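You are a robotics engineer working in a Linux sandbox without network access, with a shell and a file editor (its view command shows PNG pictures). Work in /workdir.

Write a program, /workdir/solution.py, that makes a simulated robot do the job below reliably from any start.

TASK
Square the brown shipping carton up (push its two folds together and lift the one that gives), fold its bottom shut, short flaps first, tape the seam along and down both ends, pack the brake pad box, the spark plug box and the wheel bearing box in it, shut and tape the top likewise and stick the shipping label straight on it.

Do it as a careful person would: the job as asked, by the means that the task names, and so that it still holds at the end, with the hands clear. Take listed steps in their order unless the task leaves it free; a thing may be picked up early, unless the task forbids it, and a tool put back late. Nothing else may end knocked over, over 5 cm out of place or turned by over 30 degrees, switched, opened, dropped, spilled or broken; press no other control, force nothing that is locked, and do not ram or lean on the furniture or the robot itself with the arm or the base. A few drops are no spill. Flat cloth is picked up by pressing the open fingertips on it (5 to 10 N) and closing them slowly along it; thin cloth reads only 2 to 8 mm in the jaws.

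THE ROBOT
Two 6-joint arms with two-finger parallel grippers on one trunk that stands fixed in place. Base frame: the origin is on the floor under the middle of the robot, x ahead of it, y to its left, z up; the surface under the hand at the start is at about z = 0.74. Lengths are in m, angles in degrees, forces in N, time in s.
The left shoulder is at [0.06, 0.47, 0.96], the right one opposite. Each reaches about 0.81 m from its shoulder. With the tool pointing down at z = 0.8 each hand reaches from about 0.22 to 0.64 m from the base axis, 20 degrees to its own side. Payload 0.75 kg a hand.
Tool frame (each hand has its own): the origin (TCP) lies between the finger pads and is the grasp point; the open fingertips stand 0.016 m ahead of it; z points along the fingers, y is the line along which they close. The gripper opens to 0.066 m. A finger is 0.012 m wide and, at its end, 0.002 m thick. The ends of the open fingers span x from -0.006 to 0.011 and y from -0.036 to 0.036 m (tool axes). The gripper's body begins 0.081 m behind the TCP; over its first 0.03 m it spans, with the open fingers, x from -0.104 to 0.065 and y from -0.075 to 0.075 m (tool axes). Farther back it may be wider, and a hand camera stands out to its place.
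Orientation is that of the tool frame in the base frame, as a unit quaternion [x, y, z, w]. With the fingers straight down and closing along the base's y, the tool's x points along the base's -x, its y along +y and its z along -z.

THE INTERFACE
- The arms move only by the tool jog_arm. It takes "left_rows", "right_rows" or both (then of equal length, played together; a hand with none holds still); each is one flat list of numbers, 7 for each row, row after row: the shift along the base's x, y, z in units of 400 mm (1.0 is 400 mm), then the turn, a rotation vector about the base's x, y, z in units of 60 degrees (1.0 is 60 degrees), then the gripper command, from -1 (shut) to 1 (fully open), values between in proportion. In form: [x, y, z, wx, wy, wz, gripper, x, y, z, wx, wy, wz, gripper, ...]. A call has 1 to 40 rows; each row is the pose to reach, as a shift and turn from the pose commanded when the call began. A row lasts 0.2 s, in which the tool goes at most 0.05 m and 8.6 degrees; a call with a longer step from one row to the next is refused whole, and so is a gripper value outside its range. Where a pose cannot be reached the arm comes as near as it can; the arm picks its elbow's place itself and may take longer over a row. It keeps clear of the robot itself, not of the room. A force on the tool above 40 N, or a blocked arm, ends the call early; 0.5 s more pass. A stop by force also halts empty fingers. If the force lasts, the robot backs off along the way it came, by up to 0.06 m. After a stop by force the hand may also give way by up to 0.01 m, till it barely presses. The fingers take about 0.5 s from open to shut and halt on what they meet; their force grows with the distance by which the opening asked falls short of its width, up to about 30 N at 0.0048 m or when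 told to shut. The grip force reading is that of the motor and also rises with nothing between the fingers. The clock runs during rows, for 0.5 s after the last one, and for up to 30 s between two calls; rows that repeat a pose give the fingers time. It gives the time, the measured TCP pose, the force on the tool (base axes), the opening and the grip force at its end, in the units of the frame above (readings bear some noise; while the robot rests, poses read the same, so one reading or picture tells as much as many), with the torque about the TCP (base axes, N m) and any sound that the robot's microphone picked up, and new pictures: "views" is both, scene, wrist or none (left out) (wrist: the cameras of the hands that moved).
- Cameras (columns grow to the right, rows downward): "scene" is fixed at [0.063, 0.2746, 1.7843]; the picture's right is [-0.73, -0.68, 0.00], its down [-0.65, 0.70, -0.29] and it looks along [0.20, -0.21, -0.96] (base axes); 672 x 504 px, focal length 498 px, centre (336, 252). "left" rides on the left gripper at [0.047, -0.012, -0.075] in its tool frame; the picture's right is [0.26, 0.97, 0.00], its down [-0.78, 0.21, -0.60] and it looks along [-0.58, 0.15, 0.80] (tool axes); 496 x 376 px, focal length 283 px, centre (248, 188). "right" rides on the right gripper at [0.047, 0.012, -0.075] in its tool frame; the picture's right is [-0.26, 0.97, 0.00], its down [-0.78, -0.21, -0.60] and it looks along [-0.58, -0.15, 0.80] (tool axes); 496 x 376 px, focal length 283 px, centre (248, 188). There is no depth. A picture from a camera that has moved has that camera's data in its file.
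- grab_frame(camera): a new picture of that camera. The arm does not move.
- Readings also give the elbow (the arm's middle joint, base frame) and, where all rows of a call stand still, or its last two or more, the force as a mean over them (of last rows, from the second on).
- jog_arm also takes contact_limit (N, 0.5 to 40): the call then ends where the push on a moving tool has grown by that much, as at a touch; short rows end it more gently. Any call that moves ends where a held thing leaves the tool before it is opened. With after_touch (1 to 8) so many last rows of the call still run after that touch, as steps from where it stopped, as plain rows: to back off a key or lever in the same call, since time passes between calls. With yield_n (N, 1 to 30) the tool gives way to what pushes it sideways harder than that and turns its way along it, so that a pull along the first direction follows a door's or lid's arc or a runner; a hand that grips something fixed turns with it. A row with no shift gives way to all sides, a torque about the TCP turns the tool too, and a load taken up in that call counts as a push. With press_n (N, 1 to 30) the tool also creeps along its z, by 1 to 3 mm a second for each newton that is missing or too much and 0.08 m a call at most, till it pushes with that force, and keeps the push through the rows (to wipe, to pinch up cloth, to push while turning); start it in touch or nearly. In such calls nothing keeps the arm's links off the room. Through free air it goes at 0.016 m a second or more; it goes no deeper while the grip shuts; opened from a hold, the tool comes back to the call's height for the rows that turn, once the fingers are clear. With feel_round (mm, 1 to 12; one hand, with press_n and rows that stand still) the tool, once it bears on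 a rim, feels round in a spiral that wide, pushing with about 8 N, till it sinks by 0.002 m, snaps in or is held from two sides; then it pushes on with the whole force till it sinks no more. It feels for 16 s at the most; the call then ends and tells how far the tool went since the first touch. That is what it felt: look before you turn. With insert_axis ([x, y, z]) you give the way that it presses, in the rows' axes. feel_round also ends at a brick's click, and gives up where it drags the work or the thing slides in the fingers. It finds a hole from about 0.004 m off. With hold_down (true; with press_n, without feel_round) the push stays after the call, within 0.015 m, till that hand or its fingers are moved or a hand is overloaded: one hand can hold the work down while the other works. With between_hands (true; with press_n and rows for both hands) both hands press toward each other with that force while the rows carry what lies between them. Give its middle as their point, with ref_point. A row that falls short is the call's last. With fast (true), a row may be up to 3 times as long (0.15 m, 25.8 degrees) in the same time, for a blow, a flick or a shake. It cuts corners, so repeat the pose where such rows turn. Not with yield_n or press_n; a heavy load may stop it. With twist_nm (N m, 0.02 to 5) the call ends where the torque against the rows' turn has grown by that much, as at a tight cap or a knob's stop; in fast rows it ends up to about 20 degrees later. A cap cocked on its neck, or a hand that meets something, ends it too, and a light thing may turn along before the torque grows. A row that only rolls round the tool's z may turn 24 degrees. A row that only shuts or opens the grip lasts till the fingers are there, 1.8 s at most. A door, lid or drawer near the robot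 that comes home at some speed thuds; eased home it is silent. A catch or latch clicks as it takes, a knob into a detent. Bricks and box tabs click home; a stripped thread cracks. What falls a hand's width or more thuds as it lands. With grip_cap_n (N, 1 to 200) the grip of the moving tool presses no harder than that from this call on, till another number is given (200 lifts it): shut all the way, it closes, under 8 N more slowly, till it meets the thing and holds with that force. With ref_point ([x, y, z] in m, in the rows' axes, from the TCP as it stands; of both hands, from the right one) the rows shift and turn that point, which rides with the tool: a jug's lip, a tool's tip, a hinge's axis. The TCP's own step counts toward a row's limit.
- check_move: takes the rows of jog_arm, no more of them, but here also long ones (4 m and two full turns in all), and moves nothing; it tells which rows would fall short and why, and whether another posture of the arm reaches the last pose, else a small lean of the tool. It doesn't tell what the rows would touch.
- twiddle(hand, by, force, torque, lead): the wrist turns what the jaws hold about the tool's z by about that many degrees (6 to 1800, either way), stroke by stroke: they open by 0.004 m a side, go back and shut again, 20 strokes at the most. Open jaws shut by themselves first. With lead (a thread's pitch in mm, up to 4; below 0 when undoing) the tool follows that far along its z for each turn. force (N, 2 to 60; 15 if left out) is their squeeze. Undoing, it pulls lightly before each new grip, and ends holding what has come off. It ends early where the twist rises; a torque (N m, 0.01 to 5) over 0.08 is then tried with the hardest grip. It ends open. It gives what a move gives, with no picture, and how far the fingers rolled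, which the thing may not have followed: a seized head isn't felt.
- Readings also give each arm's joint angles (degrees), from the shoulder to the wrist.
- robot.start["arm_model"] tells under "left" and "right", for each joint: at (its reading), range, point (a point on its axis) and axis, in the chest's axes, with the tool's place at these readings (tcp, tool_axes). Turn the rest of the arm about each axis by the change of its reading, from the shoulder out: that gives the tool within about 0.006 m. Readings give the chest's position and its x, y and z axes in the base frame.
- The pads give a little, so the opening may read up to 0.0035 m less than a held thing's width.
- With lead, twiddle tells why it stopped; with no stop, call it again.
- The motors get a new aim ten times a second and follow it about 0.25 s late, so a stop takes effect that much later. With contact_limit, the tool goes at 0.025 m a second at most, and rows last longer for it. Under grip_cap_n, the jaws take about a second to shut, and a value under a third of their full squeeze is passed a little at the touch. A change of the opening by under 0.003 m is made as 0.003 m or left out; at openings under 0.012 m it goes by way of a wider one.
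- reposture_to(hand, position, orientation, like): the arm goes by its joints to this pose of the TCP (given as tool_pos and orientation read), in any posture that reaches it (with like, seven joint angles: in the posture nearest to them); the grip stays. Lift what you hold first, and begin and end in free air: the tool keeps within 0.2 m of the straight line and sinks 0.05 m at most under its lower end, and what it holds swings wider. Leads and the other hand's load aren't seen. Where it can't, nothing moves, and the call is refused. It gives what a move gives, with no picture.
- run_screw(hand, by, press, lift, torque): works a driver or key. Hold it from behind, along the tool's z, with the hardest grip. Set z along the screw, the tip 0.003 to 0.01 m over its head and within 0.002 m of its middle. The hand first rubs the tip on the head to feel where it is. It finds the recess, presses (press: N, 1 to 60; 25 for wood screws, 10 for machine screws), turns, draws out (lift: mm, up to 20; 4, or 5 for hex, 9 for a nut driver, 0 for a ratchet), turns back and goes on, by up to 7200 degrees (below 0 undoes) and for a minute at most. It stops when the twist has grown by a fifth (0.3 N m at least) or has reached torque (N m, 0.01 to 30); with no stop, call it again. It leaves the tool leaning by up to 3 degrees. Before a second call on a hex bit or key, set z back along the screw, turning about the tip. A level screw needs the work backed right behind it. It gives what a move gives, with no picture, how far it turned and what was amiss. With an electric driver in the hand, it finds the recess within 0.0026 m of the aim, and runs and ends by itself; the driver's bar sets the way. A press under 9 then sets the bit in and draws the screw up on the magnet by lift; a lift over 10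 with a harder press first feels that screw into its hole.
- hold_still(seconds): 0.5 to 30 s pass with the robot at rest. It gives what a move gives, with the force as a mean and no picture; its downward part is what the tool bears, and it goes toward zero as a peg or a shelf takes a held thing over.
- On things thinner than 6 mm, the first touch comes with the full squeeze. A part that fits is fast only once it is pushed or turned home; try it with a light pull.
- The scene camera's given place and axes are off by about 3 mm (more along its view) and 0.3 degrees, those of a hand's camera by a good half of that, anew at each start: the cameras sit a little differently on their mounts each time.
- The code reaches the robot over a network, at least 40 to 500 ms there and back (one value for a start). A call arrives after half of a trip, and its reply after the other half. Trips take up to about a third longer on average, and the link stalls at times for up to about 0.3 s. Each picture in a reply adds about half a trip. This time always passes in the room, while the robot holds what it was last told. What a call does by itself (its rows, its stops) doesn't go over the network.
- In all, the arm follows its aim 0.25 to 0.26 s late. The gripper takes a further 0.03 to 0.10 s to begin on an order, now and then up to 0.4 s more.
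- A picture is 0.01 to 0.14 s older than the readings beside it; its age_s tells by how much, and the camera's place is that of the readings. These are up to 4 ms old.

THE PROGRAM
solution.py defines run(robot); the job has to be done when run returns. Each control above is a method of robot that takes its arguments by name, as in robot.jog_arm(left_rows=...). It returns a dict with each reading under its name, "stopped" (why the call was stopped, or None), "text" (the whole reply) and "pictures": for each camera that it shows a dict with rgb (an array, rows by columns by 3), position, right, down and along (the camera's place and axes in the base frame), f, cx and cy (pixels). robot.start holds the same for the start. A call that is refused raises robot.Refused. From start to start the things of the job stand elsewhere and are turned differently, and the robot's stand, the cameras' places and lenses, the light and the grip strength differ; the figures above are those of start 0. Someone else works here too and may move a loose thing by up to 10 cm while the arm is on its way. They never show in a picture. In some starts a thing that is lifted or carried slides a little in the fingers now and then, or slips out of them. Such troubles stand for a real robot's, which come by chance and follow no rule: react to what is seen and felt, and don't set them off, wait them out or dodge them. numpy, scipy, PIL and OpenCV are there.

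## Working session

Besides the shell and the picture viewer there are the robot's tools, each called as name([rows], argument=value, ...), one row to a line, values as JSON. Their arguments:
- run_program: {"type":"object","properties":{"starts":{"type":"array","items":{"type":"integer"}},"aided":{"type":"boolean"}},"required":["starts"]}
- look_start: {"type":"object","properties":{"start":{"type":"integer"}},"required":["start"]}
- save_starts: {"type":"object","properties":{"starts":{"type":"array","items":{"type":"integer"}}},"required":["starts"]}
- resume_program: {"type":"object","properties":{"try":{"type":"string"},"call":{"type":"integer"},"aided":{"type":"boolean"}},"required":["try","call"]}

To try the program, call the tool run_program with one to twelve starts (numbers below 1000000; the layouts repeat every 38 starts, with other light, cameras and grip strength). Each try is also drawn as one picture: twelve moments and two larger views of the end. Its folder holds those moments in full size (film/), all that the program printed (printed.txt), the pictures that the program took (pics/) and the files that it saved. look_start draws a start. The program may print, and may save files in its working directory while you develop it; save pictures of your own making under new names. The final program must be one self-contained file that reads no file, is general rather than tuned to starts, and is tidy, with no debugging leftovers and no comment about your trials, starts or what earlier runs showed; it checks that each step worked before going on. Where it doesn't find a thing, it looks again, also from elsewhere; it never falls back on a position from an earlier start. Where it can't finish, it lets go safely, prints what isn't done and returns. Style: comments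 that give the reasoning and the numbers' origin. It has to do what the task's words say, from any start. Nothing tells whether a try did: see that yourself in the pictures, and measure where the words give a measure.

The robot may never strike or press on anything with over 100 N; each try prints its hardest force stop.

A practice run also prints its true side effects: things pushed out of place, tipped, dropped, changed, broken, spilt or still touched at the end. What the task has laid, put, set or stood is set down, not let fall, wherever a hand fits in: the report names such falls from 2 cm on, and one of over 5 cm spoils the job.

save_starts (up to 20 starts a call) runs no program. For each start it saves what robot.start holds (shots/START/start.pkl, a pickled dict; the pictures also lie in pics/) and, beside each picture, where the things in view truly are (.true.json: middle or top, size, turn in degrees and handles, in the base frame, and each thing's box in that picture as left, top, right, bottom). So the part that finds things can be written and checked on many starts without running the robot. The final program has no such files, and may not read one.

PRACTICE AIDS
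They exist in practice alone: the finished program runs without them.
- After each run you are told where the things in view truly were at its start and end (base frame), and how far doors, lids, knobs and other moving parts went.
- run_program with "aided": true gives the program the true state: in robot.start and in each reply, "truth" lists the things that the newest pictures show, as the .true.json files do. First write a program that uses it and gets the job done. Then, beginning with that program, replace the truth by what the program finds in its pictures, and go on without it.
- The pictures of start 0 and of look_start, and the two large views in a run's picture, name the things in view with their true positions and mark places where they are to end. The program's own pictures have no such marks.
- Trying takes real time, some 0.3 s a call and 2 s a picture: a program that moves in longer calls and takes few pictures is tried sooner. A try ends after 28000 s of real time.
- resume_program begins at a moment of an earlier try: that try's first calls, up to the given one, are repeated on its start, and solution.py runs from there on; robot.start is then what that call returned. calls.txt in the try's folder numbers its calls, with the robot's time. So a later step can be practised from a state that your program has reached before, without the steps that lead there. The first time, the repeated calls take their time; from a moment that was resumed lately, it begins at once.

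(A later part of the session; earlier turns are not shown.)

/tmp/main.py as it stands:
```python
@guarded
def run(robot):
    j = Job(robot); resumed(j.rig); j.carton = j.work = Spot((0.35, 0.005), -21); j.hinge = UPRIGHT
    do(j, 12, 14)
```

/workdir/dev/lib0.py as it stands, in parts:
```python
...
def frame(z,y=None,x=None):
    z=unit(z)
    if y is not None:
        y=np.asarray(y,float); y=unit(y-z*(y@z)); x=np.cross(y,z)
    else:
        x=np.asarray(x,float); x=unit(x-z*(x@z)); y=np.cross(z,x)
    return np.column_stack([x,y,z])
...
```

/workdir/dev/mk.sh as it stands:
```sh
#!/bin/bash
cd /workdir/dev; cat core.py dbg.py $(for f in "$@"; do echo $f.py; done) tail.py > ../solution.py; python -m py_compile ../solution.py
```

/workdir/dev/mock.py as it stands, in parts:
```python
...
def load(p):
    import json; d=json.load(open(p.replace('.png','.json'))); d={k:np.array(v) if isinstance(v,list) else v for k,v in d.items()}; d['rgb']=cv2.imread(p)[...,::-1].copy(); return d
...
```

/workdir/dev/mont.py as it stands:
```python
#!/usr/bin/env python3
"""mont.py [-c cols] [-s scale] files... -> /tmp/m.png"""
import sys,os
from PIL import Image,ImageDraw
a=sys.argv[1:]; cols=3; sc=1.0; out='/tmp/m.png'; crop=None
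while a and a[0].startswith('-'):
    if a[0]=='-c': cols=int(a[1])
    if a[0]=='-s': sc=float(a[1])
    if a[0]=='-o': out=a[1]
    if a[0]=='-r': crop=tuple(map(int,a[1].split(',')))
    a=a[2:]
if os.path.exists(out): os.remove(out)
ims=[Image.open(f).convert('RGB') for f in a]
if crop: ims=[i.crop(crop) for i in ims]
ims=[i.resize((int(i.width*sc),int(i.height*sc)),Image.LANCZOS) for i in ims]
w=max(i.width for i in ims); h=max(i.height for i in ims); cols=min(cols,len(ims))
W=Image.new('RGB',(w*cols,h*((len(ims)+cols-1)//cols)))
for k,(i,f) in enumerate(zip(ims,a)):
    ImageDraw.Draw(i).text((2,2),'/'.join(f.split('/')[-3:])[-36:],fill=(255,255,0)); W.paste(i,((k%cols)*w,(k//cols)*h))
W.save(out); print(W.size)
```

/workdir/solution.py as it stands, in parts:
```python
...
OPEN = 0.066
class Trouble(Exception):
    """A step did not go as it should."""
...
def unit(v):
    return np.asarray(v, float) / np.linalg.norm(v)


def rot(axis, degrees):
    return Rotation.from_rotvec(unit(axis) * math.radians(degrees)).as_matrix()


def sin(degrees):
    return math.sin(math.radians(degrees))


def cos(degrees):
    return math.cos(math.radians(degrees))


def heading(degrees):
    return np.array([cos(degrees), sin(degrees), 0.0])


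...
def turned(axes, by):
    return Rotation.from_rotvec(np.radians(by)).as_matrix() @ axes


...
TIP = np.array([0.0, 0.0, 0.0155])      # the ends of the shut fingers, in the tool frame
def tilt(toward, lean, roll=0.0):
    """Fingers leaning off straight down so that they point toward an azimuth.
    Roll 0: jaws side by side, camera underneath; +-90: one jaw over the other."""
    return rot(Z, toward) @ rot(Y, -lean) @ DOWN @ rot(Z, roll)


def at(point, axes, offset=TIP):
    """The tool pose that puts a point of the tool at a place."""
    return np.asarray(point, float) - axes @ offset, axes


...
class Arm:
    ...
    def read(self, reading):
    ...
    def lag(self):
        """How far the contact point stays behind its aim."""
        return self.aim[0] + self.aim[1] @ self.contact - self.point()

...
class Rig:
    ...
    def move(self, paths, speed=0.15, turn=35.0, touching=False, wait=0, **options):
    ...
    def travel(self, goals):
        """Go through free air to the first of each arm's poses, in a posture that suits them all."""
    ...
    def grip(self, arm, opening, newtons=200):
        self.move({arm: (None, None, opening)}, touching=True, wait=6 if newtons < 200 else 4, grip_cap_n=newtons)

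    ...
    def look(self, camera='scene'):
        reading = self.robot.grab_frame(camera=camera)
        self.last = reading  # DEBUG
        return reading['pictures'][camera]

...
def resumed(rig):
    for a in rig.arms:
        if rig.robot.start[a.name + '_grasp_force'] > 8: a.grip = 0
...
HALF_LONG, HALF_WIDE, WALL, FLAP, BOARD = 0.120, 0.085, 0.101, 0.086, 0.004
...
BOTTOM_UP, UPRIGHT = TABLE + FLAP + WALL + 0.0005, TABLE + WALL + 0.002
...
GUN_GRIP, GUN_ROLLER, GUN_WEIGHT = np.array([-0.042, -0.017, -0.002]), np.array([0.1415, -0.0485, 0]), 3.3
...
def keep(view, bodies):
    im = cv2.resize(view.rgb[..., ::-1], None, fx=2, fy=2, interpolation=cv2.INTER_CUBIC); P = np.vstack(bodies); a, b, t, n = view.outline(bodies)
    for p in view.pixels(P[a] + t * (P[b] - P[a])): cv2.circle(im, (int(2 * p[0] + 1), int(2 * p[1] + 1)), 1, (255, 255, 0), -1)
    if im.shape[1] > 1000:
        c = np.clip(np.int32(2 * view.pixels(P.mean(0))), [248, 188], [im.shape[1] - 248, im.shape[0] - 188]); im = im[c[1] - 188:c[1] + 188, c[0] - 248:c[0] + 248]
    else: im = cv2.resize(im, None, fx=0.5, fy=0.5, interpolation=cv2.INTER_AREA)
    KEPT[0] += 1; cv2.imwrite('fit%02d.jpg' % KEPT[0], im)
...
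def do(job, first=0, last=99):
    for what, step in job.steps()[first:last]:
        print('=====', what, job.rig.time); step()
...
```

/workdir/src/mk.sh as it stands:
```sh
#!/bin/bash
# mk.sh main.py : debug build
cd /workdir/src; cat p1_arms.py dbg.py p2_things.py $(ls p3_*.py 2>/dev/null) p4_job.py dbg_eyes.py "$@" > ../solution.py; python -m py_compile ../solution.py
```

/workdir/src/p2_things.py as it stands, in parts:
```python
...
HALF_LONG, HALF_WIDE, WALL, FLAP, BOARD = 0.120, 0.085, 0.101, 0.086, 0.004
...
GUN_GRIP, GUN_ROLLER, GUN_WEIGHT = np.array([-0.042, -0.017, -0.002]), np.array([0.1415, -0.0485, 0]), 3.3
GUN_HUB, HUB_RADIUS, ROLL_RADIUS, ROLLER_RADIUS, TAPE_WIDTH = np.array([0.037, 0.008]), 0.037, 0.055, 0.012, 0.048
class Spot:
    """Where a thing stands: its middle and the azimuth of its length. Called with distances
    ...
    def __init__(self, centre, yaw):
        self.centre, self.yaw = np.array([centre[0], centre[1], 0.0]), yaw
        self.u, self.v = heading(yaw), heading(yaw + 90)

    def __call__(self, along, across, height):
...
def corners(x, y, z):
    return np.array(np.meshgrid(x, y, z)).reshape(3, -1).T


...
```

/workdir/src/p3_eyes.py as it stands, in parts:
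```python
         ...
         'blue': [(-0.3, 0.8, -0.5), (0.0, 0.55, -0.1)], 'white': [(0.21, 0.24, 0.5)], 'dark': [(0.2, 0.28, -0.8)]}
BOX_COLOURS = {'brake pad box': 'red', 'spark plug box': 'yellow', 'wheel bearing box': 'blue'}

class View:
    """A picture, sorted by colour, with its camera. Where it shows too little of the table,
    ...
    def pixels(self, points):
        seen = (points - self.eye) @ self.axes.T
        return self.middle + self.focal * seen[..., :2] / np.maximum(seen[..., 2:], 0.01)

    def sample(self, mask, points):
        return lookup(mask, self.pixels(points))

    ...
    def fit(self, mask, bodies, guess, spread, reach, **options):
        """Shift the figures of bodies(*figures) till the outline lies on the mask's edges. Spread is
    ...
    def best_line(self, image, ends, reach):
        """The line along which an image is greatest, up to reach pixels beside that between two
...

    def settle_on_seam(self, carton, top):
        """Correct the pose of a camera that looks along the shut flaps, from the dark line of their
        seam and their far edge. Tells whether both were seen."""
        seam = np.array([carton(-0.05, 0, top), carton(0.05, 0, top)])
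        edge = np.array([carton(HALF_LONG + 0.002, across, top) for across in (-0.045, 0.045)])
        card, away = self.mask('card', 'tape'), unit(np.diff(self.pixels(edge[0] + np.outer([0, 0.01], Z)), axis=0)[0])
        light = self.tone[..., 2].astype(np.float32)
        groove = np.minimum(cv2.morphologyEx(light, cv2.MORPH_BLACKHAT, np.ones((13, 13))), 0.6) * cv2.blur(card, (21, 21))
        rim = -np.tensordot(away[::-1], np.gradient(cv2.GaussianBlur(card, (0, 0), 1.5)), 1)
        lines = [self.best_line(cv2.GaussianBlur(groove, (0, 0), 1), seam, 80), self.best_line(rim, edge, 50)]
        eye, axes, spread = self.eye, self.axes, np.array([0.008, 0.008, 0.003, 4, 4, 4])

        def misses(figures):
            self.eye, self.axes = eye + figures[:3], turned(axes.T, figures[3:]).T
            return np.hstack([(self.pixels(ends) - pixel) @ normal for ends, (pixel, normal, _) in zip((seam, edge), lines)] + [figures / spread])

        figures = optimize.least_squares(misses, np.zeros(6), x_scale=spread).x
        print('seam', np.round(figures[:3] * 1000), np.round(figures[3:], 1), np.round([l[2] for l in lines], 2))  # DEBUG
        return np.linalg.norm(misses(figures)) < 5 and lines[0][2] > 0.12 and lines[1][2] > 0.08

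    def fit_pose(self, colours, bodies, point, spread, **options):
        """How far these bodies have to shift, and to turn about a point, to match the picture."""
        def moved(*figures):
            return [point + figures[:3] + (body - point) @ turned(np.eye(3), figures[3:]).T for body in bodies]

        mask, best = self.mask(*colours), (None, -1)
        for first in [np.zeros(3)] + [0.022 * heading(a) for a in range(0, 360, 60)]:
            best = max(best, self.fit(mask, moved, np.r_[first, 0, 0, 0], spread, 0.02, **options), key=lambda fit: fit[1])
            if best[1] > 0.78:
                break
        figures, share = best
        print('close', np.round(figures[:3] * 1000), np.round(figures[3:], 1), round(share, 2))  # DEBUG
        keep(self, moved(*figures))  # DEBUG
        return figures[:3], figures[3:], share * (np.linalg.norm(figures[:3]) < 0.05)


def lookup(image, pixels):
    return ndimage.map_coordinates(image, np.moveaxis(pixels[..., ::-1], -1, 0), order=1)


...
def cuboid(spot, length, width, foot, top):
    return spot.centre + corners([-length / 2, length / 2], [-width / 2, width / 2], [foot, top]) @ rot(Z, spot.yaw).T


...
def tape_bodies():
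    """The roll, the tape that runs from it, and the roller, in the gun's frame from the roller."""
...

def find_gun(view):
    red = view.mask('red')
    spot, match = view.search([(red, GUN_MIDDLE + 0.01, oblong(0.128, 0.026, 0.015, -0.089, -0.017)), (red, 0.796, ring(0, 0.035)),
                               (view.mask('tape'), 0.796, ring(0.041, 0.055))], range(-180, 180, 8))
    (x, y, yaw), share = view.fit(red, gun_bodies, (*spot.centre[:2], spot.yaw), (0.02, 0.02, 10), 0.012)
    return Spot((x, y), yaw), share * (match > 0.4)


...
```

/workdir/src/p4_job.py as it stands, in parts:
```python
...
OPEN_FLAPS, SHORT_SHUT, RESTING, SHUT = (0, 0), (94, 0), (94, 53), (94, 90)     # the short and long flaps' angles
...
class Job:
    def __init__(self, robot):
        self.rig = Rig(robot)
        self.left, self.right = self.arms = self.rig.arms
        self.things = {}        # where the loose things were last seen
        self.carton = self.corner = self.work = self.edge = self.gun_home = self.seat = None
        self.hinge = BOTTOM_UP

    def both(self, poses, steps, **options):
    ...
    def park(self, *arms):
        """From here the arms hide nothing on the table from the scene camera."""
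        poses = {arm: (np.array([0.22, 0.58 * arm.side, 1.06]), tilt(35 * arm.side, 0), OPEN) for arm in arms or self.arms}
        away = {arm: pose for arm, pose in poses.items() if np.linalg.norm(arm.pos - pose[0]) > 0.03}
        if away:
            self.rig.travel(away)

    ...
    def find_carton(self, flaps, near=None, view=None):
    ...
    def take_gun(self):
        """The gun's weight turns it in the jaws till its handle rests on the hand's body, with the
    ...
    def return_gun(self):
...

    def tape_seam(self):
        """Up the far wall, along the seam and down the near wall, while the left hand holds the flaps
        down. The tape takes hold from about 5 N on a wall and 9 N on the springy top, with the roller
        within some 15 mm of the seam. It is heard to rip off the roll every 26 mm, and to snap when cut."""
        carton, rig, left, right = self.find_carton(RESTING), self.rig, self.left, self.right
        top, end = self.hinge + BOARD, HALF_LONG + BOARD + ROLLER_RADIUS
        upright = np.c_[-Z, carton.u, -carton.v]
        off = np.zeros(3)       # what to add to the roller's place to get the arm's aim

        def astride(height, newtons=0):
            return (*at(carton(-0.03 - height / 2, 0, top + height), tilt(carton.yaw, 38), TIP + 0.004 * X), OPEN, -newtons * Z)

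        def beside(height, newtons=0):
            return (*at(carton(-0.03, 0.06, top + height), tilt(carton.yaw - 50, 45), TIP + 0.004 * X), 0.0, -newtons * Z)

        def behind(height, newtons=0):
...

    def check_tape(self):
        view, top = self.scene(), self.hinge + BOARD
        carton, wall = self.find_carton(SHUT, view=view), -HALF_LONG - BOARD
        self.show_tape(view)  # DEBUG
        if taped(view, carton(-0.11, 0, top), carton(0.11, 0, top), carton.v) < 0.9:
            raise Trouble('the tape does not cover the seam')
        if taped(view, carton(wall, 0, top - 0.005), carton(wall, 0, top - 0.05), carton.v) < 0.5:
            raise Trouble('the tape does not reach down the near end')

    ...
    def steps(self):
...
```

View /tmp/m.png

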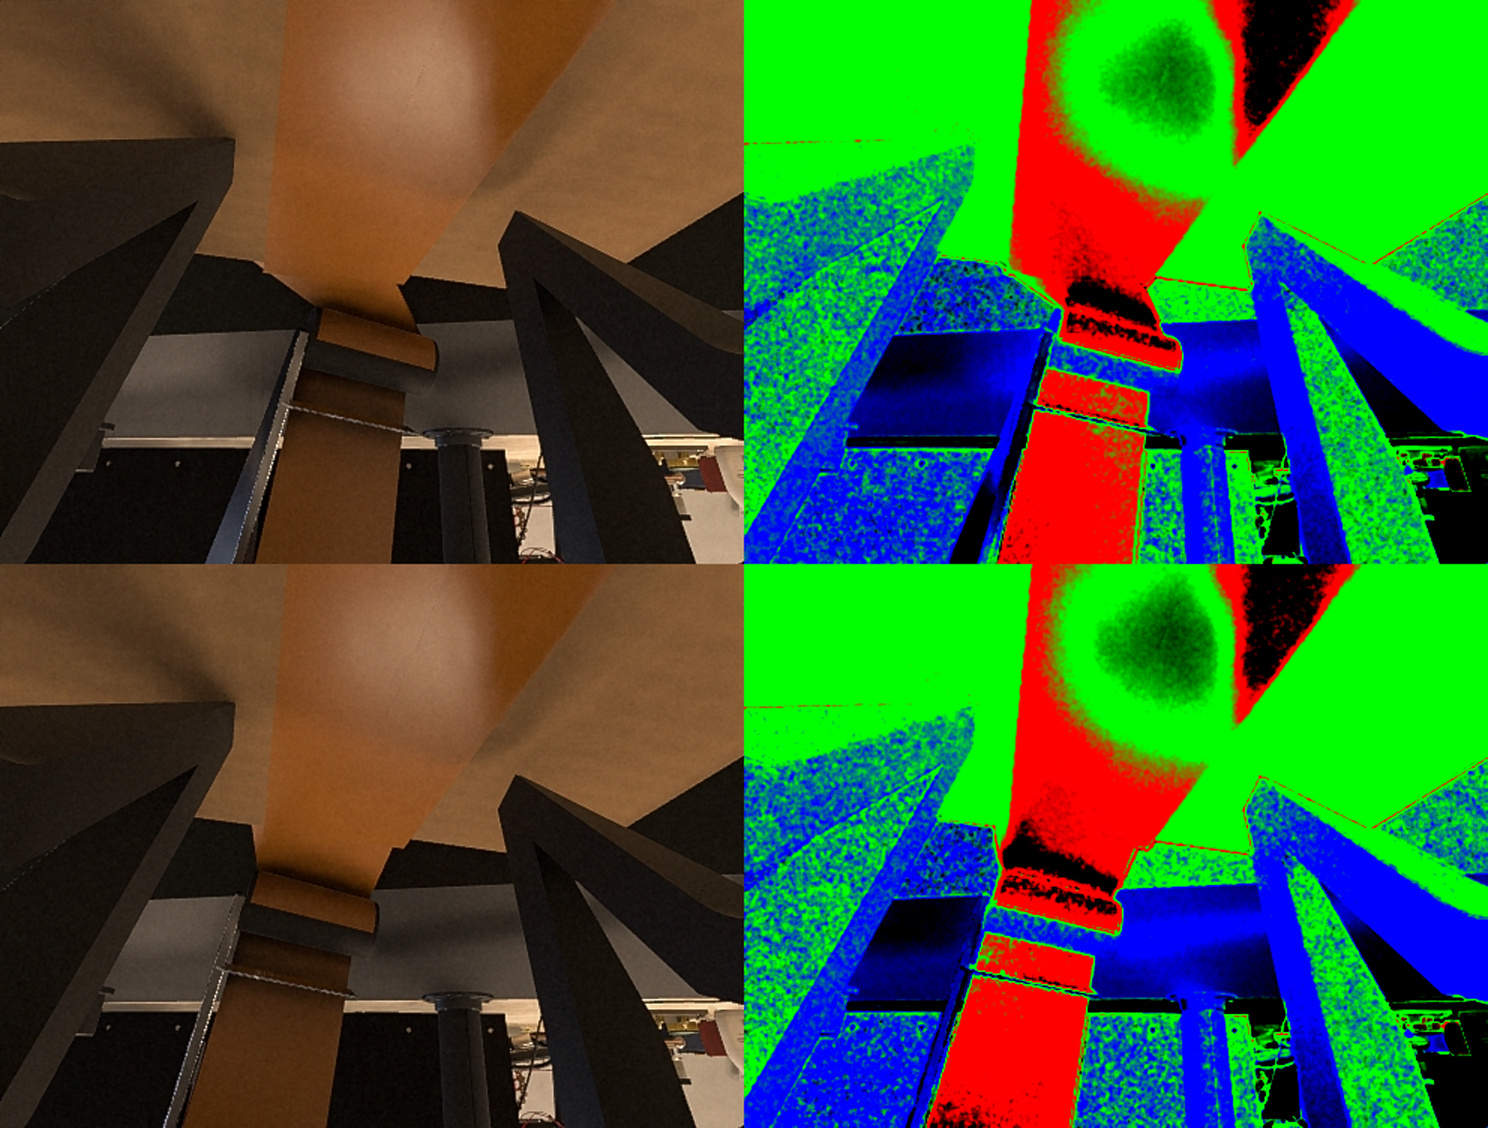

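```bash
cd /workdir && python - <<'E'
import re
p='src/p3_eyes.py'; s=open(p).read()
s=s.replace('''    def fit_pose(self, colours, bodies, point, spread, **options):
        """How far these bodies have to shift, and to turn about a point, to match the picture."""
        def moved(*figures):
            return [point + figures[:3] + (body - point) @ turned(np.eye(3), figures[3:]).T for body in bodies]

        mask, best = self.mask(*colours), (None, -1)
        for first in [np.zeros(3)] + [0.022 * heading(a) for a in range(0, 360, 60)]:
            best = max(best, self.fit(mask, moved, np.r_[first, 0, 0, 0], spread, 0.02, **options), key=lambda fit: fit[1])
            if best[1] > 0.78:
                break
''','''    def settle_on_tape(self, carton, top):
        """The same from the edges of the tape that lies on the seam."""
        point = carton(-0.06, 0, top)
        shift, turn, share = self.fit_pose(TAPE_COLOURS, [cuboid(carton, 2 * HALF_LONG, TAPE_WIDTH, top, top)], point,
                                           (0.002, 0.012, 0.003, 0.5, 3, 4), carton.axes, [0.015 * Y, -0.015 * Y])
        back = turned(np.eye(3), carton.axes @ turn)
        self.eye, self.axes = point + (self.eye - point - shift) @ back, self.axes @ back
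        return share > 0.35

    def fit_pose(self, colours, bodies, point, spread, frame=np.eye(3), shifts=None):
        """How far these bodies have to shift, and to turn about a point, to match the picture.
        The spread, the other shifts to begin from and the turn are in the axes of the frame."""
        def moved(*figures):
            return [point + frame @ figures[:3] + (body - point) @ turned(np.eye(3), frame @ figures[3:]).T for body in bodies]

        mask, best = self.mask(*colours), (None, -1)
        for first in [np.zeros(3)] + (shifts or [0.022 * heading(a) for a in range(0, 360, 60)]):
            best = max(best, self.fit(mask, moved, np.r_[first, 0, 0, 0], spread, 0.02), key=lambda fit: fit[1])
            if best[1] > 0.78:
                break
''').replace("return figures[:3], figures[3:], share * (np","return frame @ figures[:3], figures[3:], share * (np")
s=s.replace("BOX_COLOURS = {","TAPE_COLOURS = ['tape', 'yellow', 'red']       # from near by, its gloss and its shadows differ that much\nBOX_COLOURS = {")
open(p,'w').write(s)
p='src/p2_things.py'; s=open(p).read()
s=s.replace("        self.u, self.v = heading(yaw), heading(yaw + 90)\n","        self.u, self.v, self.axes = heading(yaw), heading(yaw + 90), rot(Z, yaw)\n")
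open(p,'w').write(s)
E
src/mk.sh /tmp/main.py
cat > /tmp/v2.py <<'E'
import sys, pickle, os; os.chdir('/tmp')
exec(open('/workdir/solution.py').read())
D=pickle.load(open('/workdir/runs/094_start7/data.pkl','rb'))
def drum(centre, radius):
    return np.array([np.r_[centre[:2], z] + radius * heading(a) for a in range(0, 360, 15) for z in (-TAPE_WIDTH / 2, TAPE_WIDTH / 2)])
for pic,true,pt,centre,yaw,top in D:
    c=Spot(centre,yaw); F=np.c_[c.u,c.v,Z]
    v=View(pic, c(-0.05,0,top)+corners(np.arange(-3,4)*0.005,[-0.036,0.036],[0])@rot(Z,yaw).T)
    print(v.settle_on_tape(c,top))
    G=np.c_[-Z,c.u,-c.v]@rot(Z,63); place=c(-0.16,0,top+0.014)
    for B in (tape_bodies(), [drum(GUN_HUB,ROLL_RADIUS)-GUN_ROLLER, drum(GUN_ROLLER,ROLLER_RADIUS)-GUN_ROLLER]):
        s,t,sh=v.fit_pose(TAPE_COLOURS,[place+b@G.T for b in B],place,(0.01,0.01,0.025,0.3,8,0.5),G,[0.022*Z,-0.022*Z])
        print('est',np.round((place+s-c(0,0,top))@F*1000),'true',np.round(true*1000))
E
python /tmp/v2.py; python dev/mont.py -c 3 -s 1 /tmp/fit0[1-6].jpg
```

```text
close [ -0. -15.   0.] [-0.  17.5 -1.3] 0.26
False
close [-20. -29.  -1.] [ -0.1 -10.3   0.1] 0.81
est [-191.    1.   -3.] true [-157.  -21.   14.]
close [-21. -31.   1.] [-0.  -9.6 -0. ] 0.56
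est [-193.   -1.   -4.] true [-157.  -21.   14.]
close [-14.  -9.  -0.] [ -0.   13.9 -18.3] 0.85
True
close [-16. -12.  15.] [-0.1 -2.7  0.1] 0.84
est [-180.  -15.   11.] true [-161.    3.   15.]
close [-17. -12.  15.] [-0.  -2.2  0. ] 0.59
est [-180.  -15.   10.] true [-161.    3.   15.]
(1488, 752)
```

View /tmp/m.png

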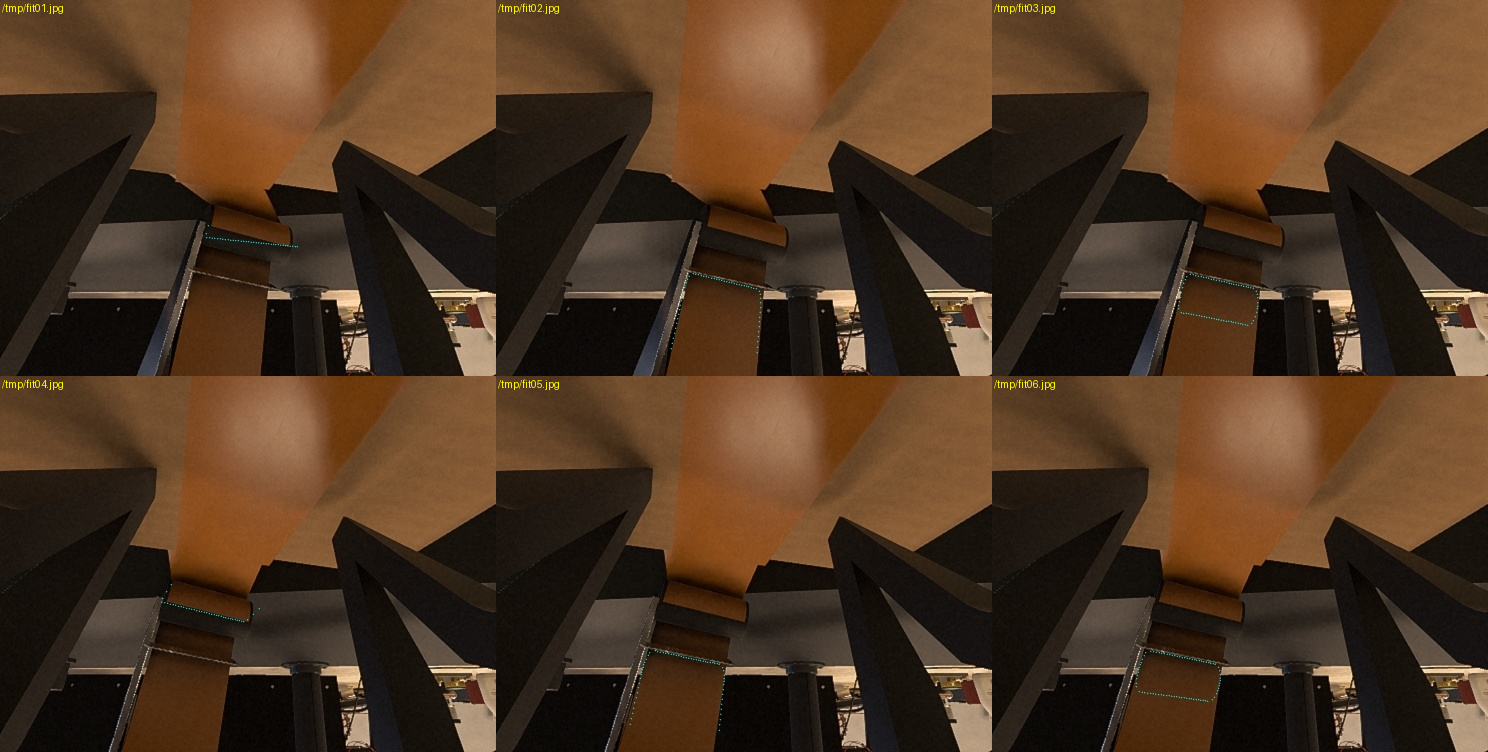

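```bash
cd /workdir && python - <<'E'
import re
p='src/p3_eyes.py'; s=open(p).read()
a=s.index("    def settle_on_seam("); b=s.index("    def fit_pose(")
s=s[:a]+'''    def settle_on(self, carton, top, taped):
        """Correct the pose of a camera that looks along the shut flaps, from the end of the carton and
        the dark line of the seam ahead, or, looking back, the tape's edges. Tells whether these were seen."""
        def falling(image, ends, outward):
            away = unit(np.diff(self.pixels(ends[0] + np.outer([0, 0.01], outward)), axis=0)[0])
            return -np.tensordot(away[::-1], np.gradient(cv2.GaussianBlur(image, (0, 0), 1.5)), 1)

        light, ahead = self.tone[..., 2].astype(np.float32), -1 if taped else 1
        card = self.mask('card', *TAPE_COLOURS[:1 + 2 * taped]) * np.clip(2.5 * (light + 1.3), 0, 1)
        rim = np.array([carton(ahead * (HALF_LONG + 0.002), across, top) for across in (-0.055, 0.055)])
        lines = [(rim, *self.best_line(falling(card, rim, Z), rim, 50), 0.04)]
        if taped:
            orange = np.clip(self.tone[..., 0] - self.tone[..., 1], 0.6, 1)
            for side in (-1, 1):
                edge = np.array([carton(along, side * TAPE_WIDTH / 2, top) for along in (-0.05, -0.105)])
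                lines.append((edge, *self.best_line(falling(orange, edge, side * carton.v), edge, 60), 0.015))
        else:
            seam = np.array([carton(along, 0, top) for along in (-0.05, 0.05)])
            groove = np.minimum(cv2.morphologyEx(light, cv2.MORPH_BLACKHAT, np.ones((13, 13))), 0.6) * cv2.blur(card, (21, 21))
            lines.append((seam, *self.best_line(cv2.GaussianBlur(groove, (0, 0), 1), seam, 80), 0.12))
        eye, axes, spread = self.eye, self.axes, np.array([0.008, 0.008, 0.003, 4, 4, 4])

        def misses(figures):
            self.eye, self.axes = eye + figures[:3], turned(axes.T, figures[3:]).T
            return np.hstack([(self.pixels(ends) - pixel) @ normal / 1.5 for ends, pixel, normal, *_ in lines] + [figures / spread])

        figures = optimize.least_squares(misses, np.zeros(6), x_scale=spread).x
        print('seam', np.round(figures[:3] * 1000), np.round(figures[3:], 1), np.round([l[3] for l in lines], 2), round(np.linalg.norm(misses(figures)), 1))  # DEBUG
        keep(self, [np.vstack([l[0], l[0] + 1e-4]) for l in lines])  # DEBUG
        return np.linalg.norm(misses(figures)) < 5 and all(strength > least for *_, strength, least in lines)

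'''+s[b:]
open(p,'w').write(s)
E
src/mk.sh /tmp/main.py
cat > /tmp/v2.py <<'E'
import sys, pickle, os; os.chdir('/tmp')
exec(open('/workdir/solution.py').read())
D=pickle.load(open('/workdir/runs/094_start7/data.pkl','rb'))
for n,(pic,true,pt,centre,yaw,top) in enumerate(D):
    c=Spot(centre,yaw); F=np.c_[c.u,c.v,Z]
    v=View(pic, c(-0.05,0,top)+corners(np.arange(-3,4)*0.005,[-0.036,0.036],[0])@rot(Z,yaw).T)
    print(v.settle_on(c,top,True))
    a,h=np.meshgrid(np.arange(-124,124)*0.0004,np.arange(138,-50,-1)*0.0004)
    P=c(*true[:2],top+true[2])+0.008*c.u+a[...,None]*c.v+h[...,None]*Z
    im=np.dstack([lookup(v.rgb[...,k].astype('f4'),v.pixels(P)) for k in (2,1,0)])*1.8
    im=cv2.resize(np.uint8(np.clip(im,0,255)),None,fx=2,fy=2); m=cv2.resize(np.uint8(255*np.dstack([v.sample(v.mask(*TAPE_COLOURS),P)]*3)),None,fx=2,fy=2)
    for i in (im,m):
        for k in range(-2,6): cv2.line(i,(238,276-50*k),(258,276-50*k),(255,255,0) if k else (0,0,255))
        for k in (-120,0,120): cv2.line(i,(248+k,266),(248+k,286),(0,0,255))
    cv2.imwrite(f'/tmp/r{n}a.jpg',im); cv2.imwrite(f'/tmp/r{n}b.jpg',m)
E
python /tmp/v2.py; python dev/mont.py -c 3 -s 1 /tmp/fit01.jpg /tmp/r0?.jpg /tmp/fit02.jpg /tmp/r1?.jpg
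```

```text
seam [-8.  5.  4.] [-1.   3.   0.9] [0.1  0.04 0.06] 2.9
True
seam [-8.  7.  3.] [-1.1  3.4  1.5] [0.1  0.05 0.08] 2.6
True
(1488, 752)
```

View /tmp/m.png

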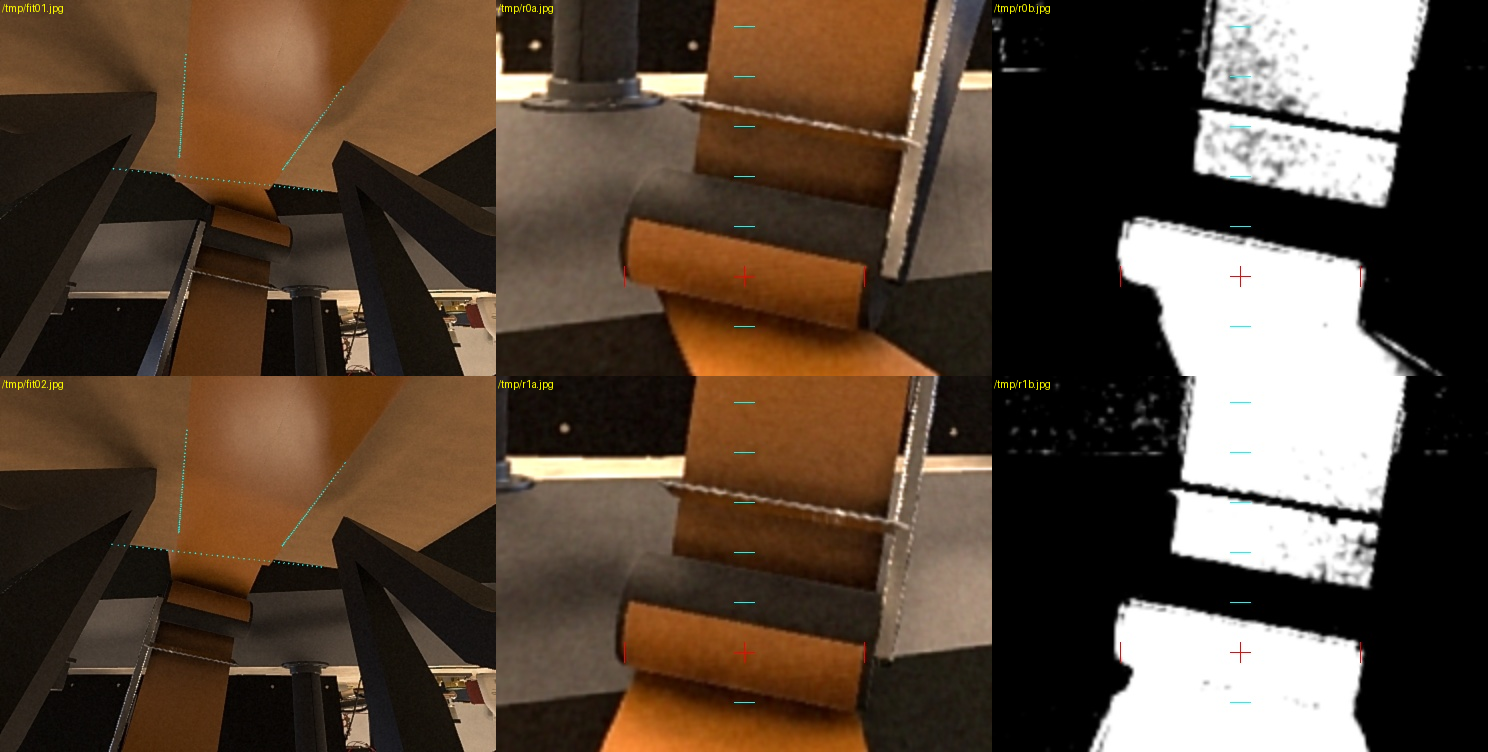

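```bash
cd /workdir && python - <<'E'
p='src/p3_eyes.py'; s=open(p).read()
s=s.replace('''    def settle_on(self, carton, top, taped):
        """Correct the pose of a camera that looks along the shut flaps, from the end of the carton and
        the dark line of the seam ahead, or, looking back, the tape's edges. Tells whether these were seen."""''','''    def settle_on(self, carton, top, ahead, taped):
        """Correct the pose of a camera that looks along the shut flaps (ahead: 1, back: -1), from the end
        of the carton and the dark line of the seam, or the tape's edges. Tells whether these were seen."""''')
s=s.replace("light, ahead = self.tone[..., 2].astype(np.float32), -1 if taped else 1","light = self.tone[..., 2].astype(np.float32)")
s=s.replace("for along in (-0.05, -0.105)])","for along in ((-0.03, 0.07) if ahead > 0 else (-0.05, -0.105))])")
s=s.replace('''        return np.linalg.norm(misses(figures)) < 5 and all(strength > least for *_, strength, least in lines)
''','''        seen = np.linalg.norm(misses(figures)) < 5 and all(strength > least for *_, strength, least in lines)
        if not seen:
            self.eye, self.axes = eye, axes
        return seen
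''')
s=s.replace('''def find_gun(view):''','''def find_roller(view, carton, place):
    """The roller of the raked gun, seen from the front, and how well it matches: a patch of tape,
    the bare black rubber over it, and the tape that comes from the roll over that."""
    across, up = np.meshgrid(np.arange(-70, 71), np.arange(-50, 61), indexing='ij')       # in mm
    points = place + 0.008 * carton.u + 0.001 * (across[..., None] * carton.v + up[..., None] * Z)
    front, best = view.sample(view.mask(*TAPE_COLOURS), points), (-1, place)
    a, b = np.mgrid[-40:41, -40:41]
    for slope in range(-15, 16, 3):
        x, y = np.abs(a * cos(slope) + b * sin(slope)), b * cos(slope) - a * sin(slope)
        on = [(x < 24) & (np.abs(y) < 6.5), (x < 12) & (np.abs(y - 23) < 4)]
        off = [(x < 22) & (np.abs(y - 12) < 4.5), (np.abs(x - 28) < 4) & (np.abs(y - 3) < 3)]
        score = cv2.filter2D(front, -1, (sum(m / m.sum() for m in on) - sum(m / m.sum() for m in off)) / 2, borderType=cv2.BORDER_CONSTANT)
        i, j = np.unravel_index(score.argmax(), score.shape)
        best = max(best, (score[i, j], points[i, j] - 0.008 * carton.u), key=lambda b: b[0])
    return best[::-1]


def find_gun(view):''')
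open(p,'w').write(s)

p='src/p4_job.py'; s=open(p).read()
a=s.index("    def tape_seam(self):"); b=s.index("    def check_tape(self):")
s=s[:a]+'''    def tape_seam(self):
        carton = self.find_carton(self.flaps)
        self.take_gun()
        Strip(self, carton).lay()
        self.return_gun()
        self.check_tape()

'''+s[b:]
s=s.replace("        self.hinge = BOTTOM_UP\n","        self.hinge, self.flaps = BOTTOM_UP, RESTING\n")
s+='''

class Strip:
    """One strip of tape: up the far wall, along the seam and down the near wall, while the left hand
    holds the flaps down. The tape takes hold from about 5 N on a wall and 9 N on the springy top, with
    the roller square to the card and within some 15 mm of the seam. It is heard to rip off the roll
    every 26 mm, and to snap when it is cut. The gun is a long lever on the arm's errors, so the left
    hand's camera has to tell where the roller is."""

    END = HALF_LONG + BOARD + ROLLER_RADIUS     # where the roller's axis is when it runs on a wall
    STEEP = 63                                  # with less rake, the blade is near the wall; with more, the hand meets the platform

    def __init__(self, job, carton):
        self.job, self.rig, self.left, self.right, self.carton = job, job.rig, job.left, job.right, carton
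        self.top = job.hinge + BOARD
        self.upright = np.c_[-Z, carton.u, -carton.v]       # the gun's axes with its handle straight up
        self.off = np.zeros(3)      # what to add to the roller's place to get the arm's aim

    def pressing(self, along, across, height, axes, opening, newtons):
        return (*at(self.carton(along, across, self.top + height), axes, TIP + 0.004 * X), opening, -newtons * Z)

    def astride(self, height, newtons=0):
        return self.pressing(-0.03 - height / 2, 0, height, tilt(self.carton.yaw, 38), OPEN, newtons)

    def beside(self, height, newtons=0):
        return self.pressing(-0.03, 0.06, height, tilt(self.carton.yaw - 50, 45), 0.0, newtons)

    def behind(self, height, newtons=0):
        return self.pressing(-0.06, 0, height, rot(self.carton.u, -6) @ tilt(self.carton.yaw - 180, 24), OPEN, newtons)

    def roller(self, along, height, rake, forward=0, down=0):
        """Rake: how far the handle leans ahead of the roller, from upright."""
        axes = self.upright @ rot(Z, rake) @ self.job.seat
        return (*at(self.carton(along, 0, self.top + height) + self.off, axes, self.right.contact), None, forward * self.carton.u - down * Z)

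    def roll(self, *steps, speed=0.03, wait=0):
        self.rig.heard.clear()
        self.rig.move({self.right: [self.roller(*step) for step in steps]}, speed=speed, turn=15, touching=True, wait=wait)
        self.job.check_gun(steps[-1], self.top)  # DEBUG
        return list(self.rig.heard)

    def hover(self, *step, speed=0.05):
        self.rig.place({self.right: self.roller(*step)}, within=0.002, speed=speed)

    def feel(self, direction):
        """Take the surface to be where the roller has come to rest."""
        self.off -= direction * (self.right.lag() @ direction)

    def seen(self, place, swing):
        """The roller is at this place, and the gun has swung to the left by this angle about its grip."""
        pivot = self.job.seat.T @ rot(Y, swing) @ self.job.seat
        self.job.seat, self.right.contact = self.job.seat @ pivot.T, pivot @ self.right.contact
        self.off = self.right.point() - place

    def view(self, ahead):
        card = corners(np.arange(-3, 4) * 0.006 - (0.02 if ahead > 0 else 0.06), [-0.034, -0.03, 0.03, 0.034], [self.top])
        view = View(self.rig.look('left'), self.carton.centre + card @ self.carton.axes.T)
        if not any(view.settle_on(self.carton, self.top, ahead, taped) for taped in ((False, True) if ahead > 0 else (True,))):
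            raise Trouble('the seam is not where it should be')
        return view

    def sight_ahead(self):
        """Tells how far the roller was beside the seam."""
        self.hover(0.125, 0.04, 0, speed=0.15)
        self.job.check_gun('sight', self.top)  # DEBUG
        place = self.carton(0.125, 0, self.top + 0.04)
        shift, turn, share = self.view(1).fit_pose(TAPE_COLOURS, [place + body @ self.upright.T for body in tape_bodies()], place,
                                                   (0.015, 0.008, 0.025, 0.5, 8, 1), self.upright)
        if share < 0.5:
            return np.inf
        self.seen(place + shift, turn[1])
        return abs(shift @ self.carton.v)

    def sight_back(self, aside):
        """On the way here the handle keeps to the seam and the roller swings off it. Afterwards
        the roller runs that far aside to the left."""
        self.hover(-0.16, 0.014, self.STEEP)
        self.job.check_gun('back', self.top)  # DEBUG
        thought = self.right.point() - self.off
        place, match = find_roller(self.view(-1), self.carton, thought)
        print('roller', np.round(1000 * (place - self.carton(0, 0, self.top)) @ self.carton.axes), round(match, 2))  # DEBUG
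        if match < 0.6:
            raise Trouble('the roller is not to be seen')
        place = place - aside * self.carton.v
        self.seen(place, math.degrees((place - thought) @ self.carton.v / (GUN_ROLLER - GUN_GRIP)[0]))

    def lay(self):
        rig, left, right, end = self.rig, self.left, self.right, self.END
        rig.travel({right: [self.roller(0.125, 0.12, 0), self.roller(end, 0, 0), self.roller(0, 0, 9), self.roller(-end, -0.05, self.STEEP)]})
        rig.travel({left: self.astride(0.12)})
        rig.place({left: self.astride(0.055)}, speed=0.1)
        rig.move({left: [self.astride(0.035, 1), self.astride(0, 12), self.astride(0, 18)]}, speed=0.03, touching=True)
        self.sight_ahead()
        if not any(self.sight_ahead() < 0.008 for _ in range(3)):
            raise Trouble('the gun does not sit in the hand as it should')
        self.far_wall()
        self.seam()
        rig.move({left: [self.beside(0), self.beside(0.05)]}, speed=0.06)
        rig.travel({left: [self.behind(0.05), self.behind(0)]})
        rig.move({left: [self.behind(0.006), self.behind(0, 16)]}, speed=0.04, touching=True)
        self.near_wall()
        rig.move({left: [self.behind(0), self.behind(0.08)]}, speed=0.06)
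        self.job.park(left)
        rig.move({right: self.roller(-end, 0.08, 20)})

    def far_wall(self):
        """The gun must not move back, or it tears the tape off; coming from below takes up the joints' slack."""
        end = self.END
        self.rig.move({self.right: [self.roller(end + 0.035, 0.03, 0), self.roller(end + 0.035, -0.064, 0)]}, speed=0.1)
        self.hover(end + 0.02, -0.048, 0)
        for newtons, height in ((3, -0.047), (5, -0.045), (6.5, -0.043), (8, -0.04), (9, -0.036)):
            if 'rip' in self.roll((end, height, 0, -newtons), speed=0.02, wait=2):
                break
        else:
            self.roll((end + 0.035, height, 0), (end + 0.035, 0.04, 0))
            raise Trouble('the tape does not take hold')
        self.roll((end, 0.0, 0, -np.clip(newtons + 1, 6, 8)), (end, 0.012, 0, -3), (end - 0.005, 0.028, 3), (0.115, 0.028, 9))

    def seam(self):
        """At a rake of 9 degrees, the roller lies under the grip; at others, this load twists the handle in the jaws."""
        rig, left, right, carton = self.rig, self.left, self.right, self.carton
        self.off += 0.004 * carton.v        # the load shifts the roller to the right
        self.roll((0.113, 0.008, 9, 0, 9), (0.085, 0.008, 9, -2, 9))
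        self.feel(Z)
        self.roll((0.055, 0.008, 9, -2, 9))
        rig.move({left: [self.astride(0), self.astride(0.045)]}, speed=0.05)
        rig.move({left: [self.beside(0.045), self.beside(0.002)]}, speed=0.06)
        rig.move({left: self.beside(0, 16)}, touching=True)
        for along in (0.0, -0.05, -0.085):
            self.roll((along, 0.008, 9, -2, 9))
            self.feel(Z)
        on_top = right.point()[2]
        for along in np.arange(-0.095, -0.15, -0.007):     # till it runs off the top, with its axis at -0.13
            self.roll((along, 0.007, 9, -1, 9))
            if right.point()[2] < on_top - 0.006:
                break
        self.feel(carton.u)
        self.off += (along + 0.13) * carton.u - 0.004 * carton.v
        self.roll((-0.135, 0.014, 9), (-0.152, 0.014, 30), (-0.16, 0.014, self.STEEP))

    def near_wall(self):
        """The wall's push twists the handle and prises the jaws apart by some 1.5 mm. For each of
        these, the roller sinks by 9 mm and swings as far to the right."""
        right, end, loose = self.right, self.END, self.right.width

        def twist():
            return right.width - loose

        for _ in range(3):
            for _ in range(2):
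                self.sight_back(np.clip(0.009 - 9 * twist(), 0, 0.009))
            heard, height, newtons, sunk = [], -0.006, 3, twist()
            self.hover(-0.155, height, self.STEEP)
            while 'snap' not in heard and height - 9 * (twist() - sunk) > (-0.062 if heard else -0.04):
                heard += self.roll((-end, height, self.STEEP, newtons))
                self.feel(self.carton.u)
                height -= 0.008 * (newtons >= 5)
                newtons += (newtons < (5 if heard else 7) and twist() < 0.002) - (twist() > 0.0022)
            if heard:
                break
            self.roll((-end, height, self.STEEP), (-end - 0.025, height, self.STEEP), (-end - 0.025, 0.014, self.STEEP))
        # Brought upright, the gun sets its blade on the tape, 25 mm behind the roller.
        for rake in (self.STEEP, 54, 46, 38, 30):
            if 'snap' in heard:
                break
            heard += self.roll((-end, height, rake, 5))
        self.roll((-end, height, rake), (-end - 0.03, height, 35))
        self.roll((-end - 0.03, 0.04, 35), speed=0.06)
'''
open(p,'w').write(s)
E
cat > /tmp/main.py <<'E'
@guarded
def run(robot):
    j = Job(robot); resumed(j.rig); j.carton = j.work = Spot((0.35, 0.005), -21); j.hinge = UPRIGHT
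    do(j, 12, 14)
E
src/mk.sh /tmp/main.py
cat > /tmp/v2.py <<'E'
import sys, pickle, os; os.chdir('/tmp')
exec(open('/workdir/solution.py').read())
D=pickle.load(open('/workdir/runs/094_start7/data.pkl','rb'))
for n,(pic,true,pt,centre,yaw,top) in enumerate(D):
    c=Spot(centre,yaw); F=np.c_[c.u,c.v,Z]
    v=View(pic, c(-0.06,0,top)+corners(np.arange(-3,4)*0.006,[-0.034,-0.03,0.03,0.034],[0])@rot(Z,yaw).T)
    print(v.settle_on(c,top,-1,True))
    p,m=find_roller(v,c,c(-0.16,0,top+0.014)); print((p-c(0,0,top))@F,m,true)
E
python /tmp/v2.py
```

```text
seam [-7.  4.  5.] [-0.7  3.1  0.5] [0.1  0.04 0.05] 2.8
True
[-0.16  -0.021  0.014] 0.7176545 [-0.1566 -0.0206  0.0136]
seam [-6.  6.  1.] [-0.6  4.4  1.5] [0.1  0.04 0.07] 1.8
True
[-0.16   0.002  0.015] 0.8875544 [-0.1612  0.0031  0.0147]
```

resume_program(try="091_start7", call=386, aided=true)

```text
start 7: the program ran to its end; ended at 1105 s after 69 calls; force stops 0; side effects: sp carton back top is still touched; sp gun is still touched; picture: runs/095_start7/film.png
truly, at the start (base frame, m): brown shipping carton middle [0.458, 0.055, 0.742], turned -90.0 degrees; brake pad box middle [0.442, 0.303, 0.755], turned 40.0 degrees; brown shipping carton inside top [0.413, 0.055, 0.828], turned -90.0 degrees; spark plug box middle [0.332, 0.224, 0.752], turned 38.0 degrees; wheel bearing box middle [0.323, -0.34, 0.752], turned -84.0 degrees; shipping label middle [0.543, 0.305, 0.815], turned -90.0 degrees; brown shipping carton back bottom flap middle [0.364, -0.115, 0.752], turned to 0.0 degrees (shut 90.0, open 0.0); brown shipping carton back wall middle [0.458, -0.115, 0.752], turned to 178.0 degrees (shut 90.0, open 0.0); brown shipping carton front bottom flap middle [0.364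, 0.055, 0.742], turned to 0.0 degrees (shut 90.0, open 0.0); brown shipping carton left bottom flap middle [0.368, 0.09, 0.749], turned to 0.0 degrees (shut 90.0, open 0.0); brown shipping carton left wall middle [0.458, 0.09, 0.749], turned to 2.0 degrees (shut 90.0, open 0.0); brown shipping carton back top flap middle [0.552, -0.115, 0.752], turned to 0.0 degrees (shut 90.0, open 0.0); label feeder middle [0.569, 0.305, 0.777], turned -90.0 degrees; brown shipping carton left top flap middle [0.548, 0.09, 0.749], turned to 0.0 degrees (shut 90.0, open 0.0); brown shipping carton front top flap middle [0.552, 0.055, 0.742], turned to 0.0 degrees (shut 90.0, open 0.0); red tape gun middle [0.482, -0.381, 0.769], turned 10.0 degrees
truly, at the end (base frame, m): brown shipping carton middle [0.329, -0.077, 0.792], turned 156.0 degrees; shipping label middle [0.543, 0.305, 0.815], turned -90.0 degrees; brown shipping carton right top flap middle [0.289, 0.037, 0.835], turned to 94.8 degrees (shut 90.0, open 0.0); red tape gun middle [0.14, 0.084, 0.916], turned -54.0 degrees; brown shipping carton back top flap middle [0.376, 0.044, 0.843], turned to 90.4 degrees (shut 90.0, open 0.0); brown shipping carton front top flap middle [0.346, -0.038, 0.843], turned to 90.2 degrees (shut 90.0, open 0.0); brown shipping carton right wall middle [0.249, 0.053, 0.792], turned to 87.8 degrees (shut 90.0, open 0.0); brown shipping carton back wall middle [0.393, 0.084, 0.792], turned to 92.2 degrees (shut 90.0, open 0.0); brown shipping carton left top flap middle [0.432, -0.03, 0.838], turned to 91.2 degrees (shut 90.0, open 0.0); brown shipping carton left wall middle [0.472, -0.046, 0.792], turned to 87.8 degrees (shut 90.0, open 0.0); label feeder middle [0.569, 0.305, 0.777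], turned -90.0 degrees
truly, parts that move: brown shipping carton back bottom flap turns from 90 (shut) to 0 (open) degrees: 0 at the start, 0 to 90 on the way, 90 at the end; brown shipping carton back wall turns from 90 (shut) to 0 (open) degrees: 178 at the start, 92.2 to 178 on the way, 92.2 at the end; brown shipping carton front bottom flap turns from 90 (shut) to 0 (open) degrees: 0 at the start, 0 to 90 on the way, 90 at the end; brown shipping carton left bottom flap turns from 90 (shut) to 0 (open) degrees: 0 at the start, 0 to 91.6 on the way, 91.6 at the end; brown shipping carton left wall turns from 90 (shut) to 0 (open) degrees: 2 at the start, 2 to 87.8 on the way, 87.8 at the end; brown shipping carton back top flap turns from 90 (shut) to 0 (open) degrees: 0 at the start, 0 to 90.4 on the way, 90.4 at the end; brown shipping carton left top flap turns from 90 (shut) to 0 (open) degrees: 0 at the start, 0 to 91.3 on the way, 91.2 at the end; brown shipping carton front top flap turns from 90 (shut) to 0 (open) degrees: 0 at the start, 0 to 90.3 on the way, 90.2 at the end
```

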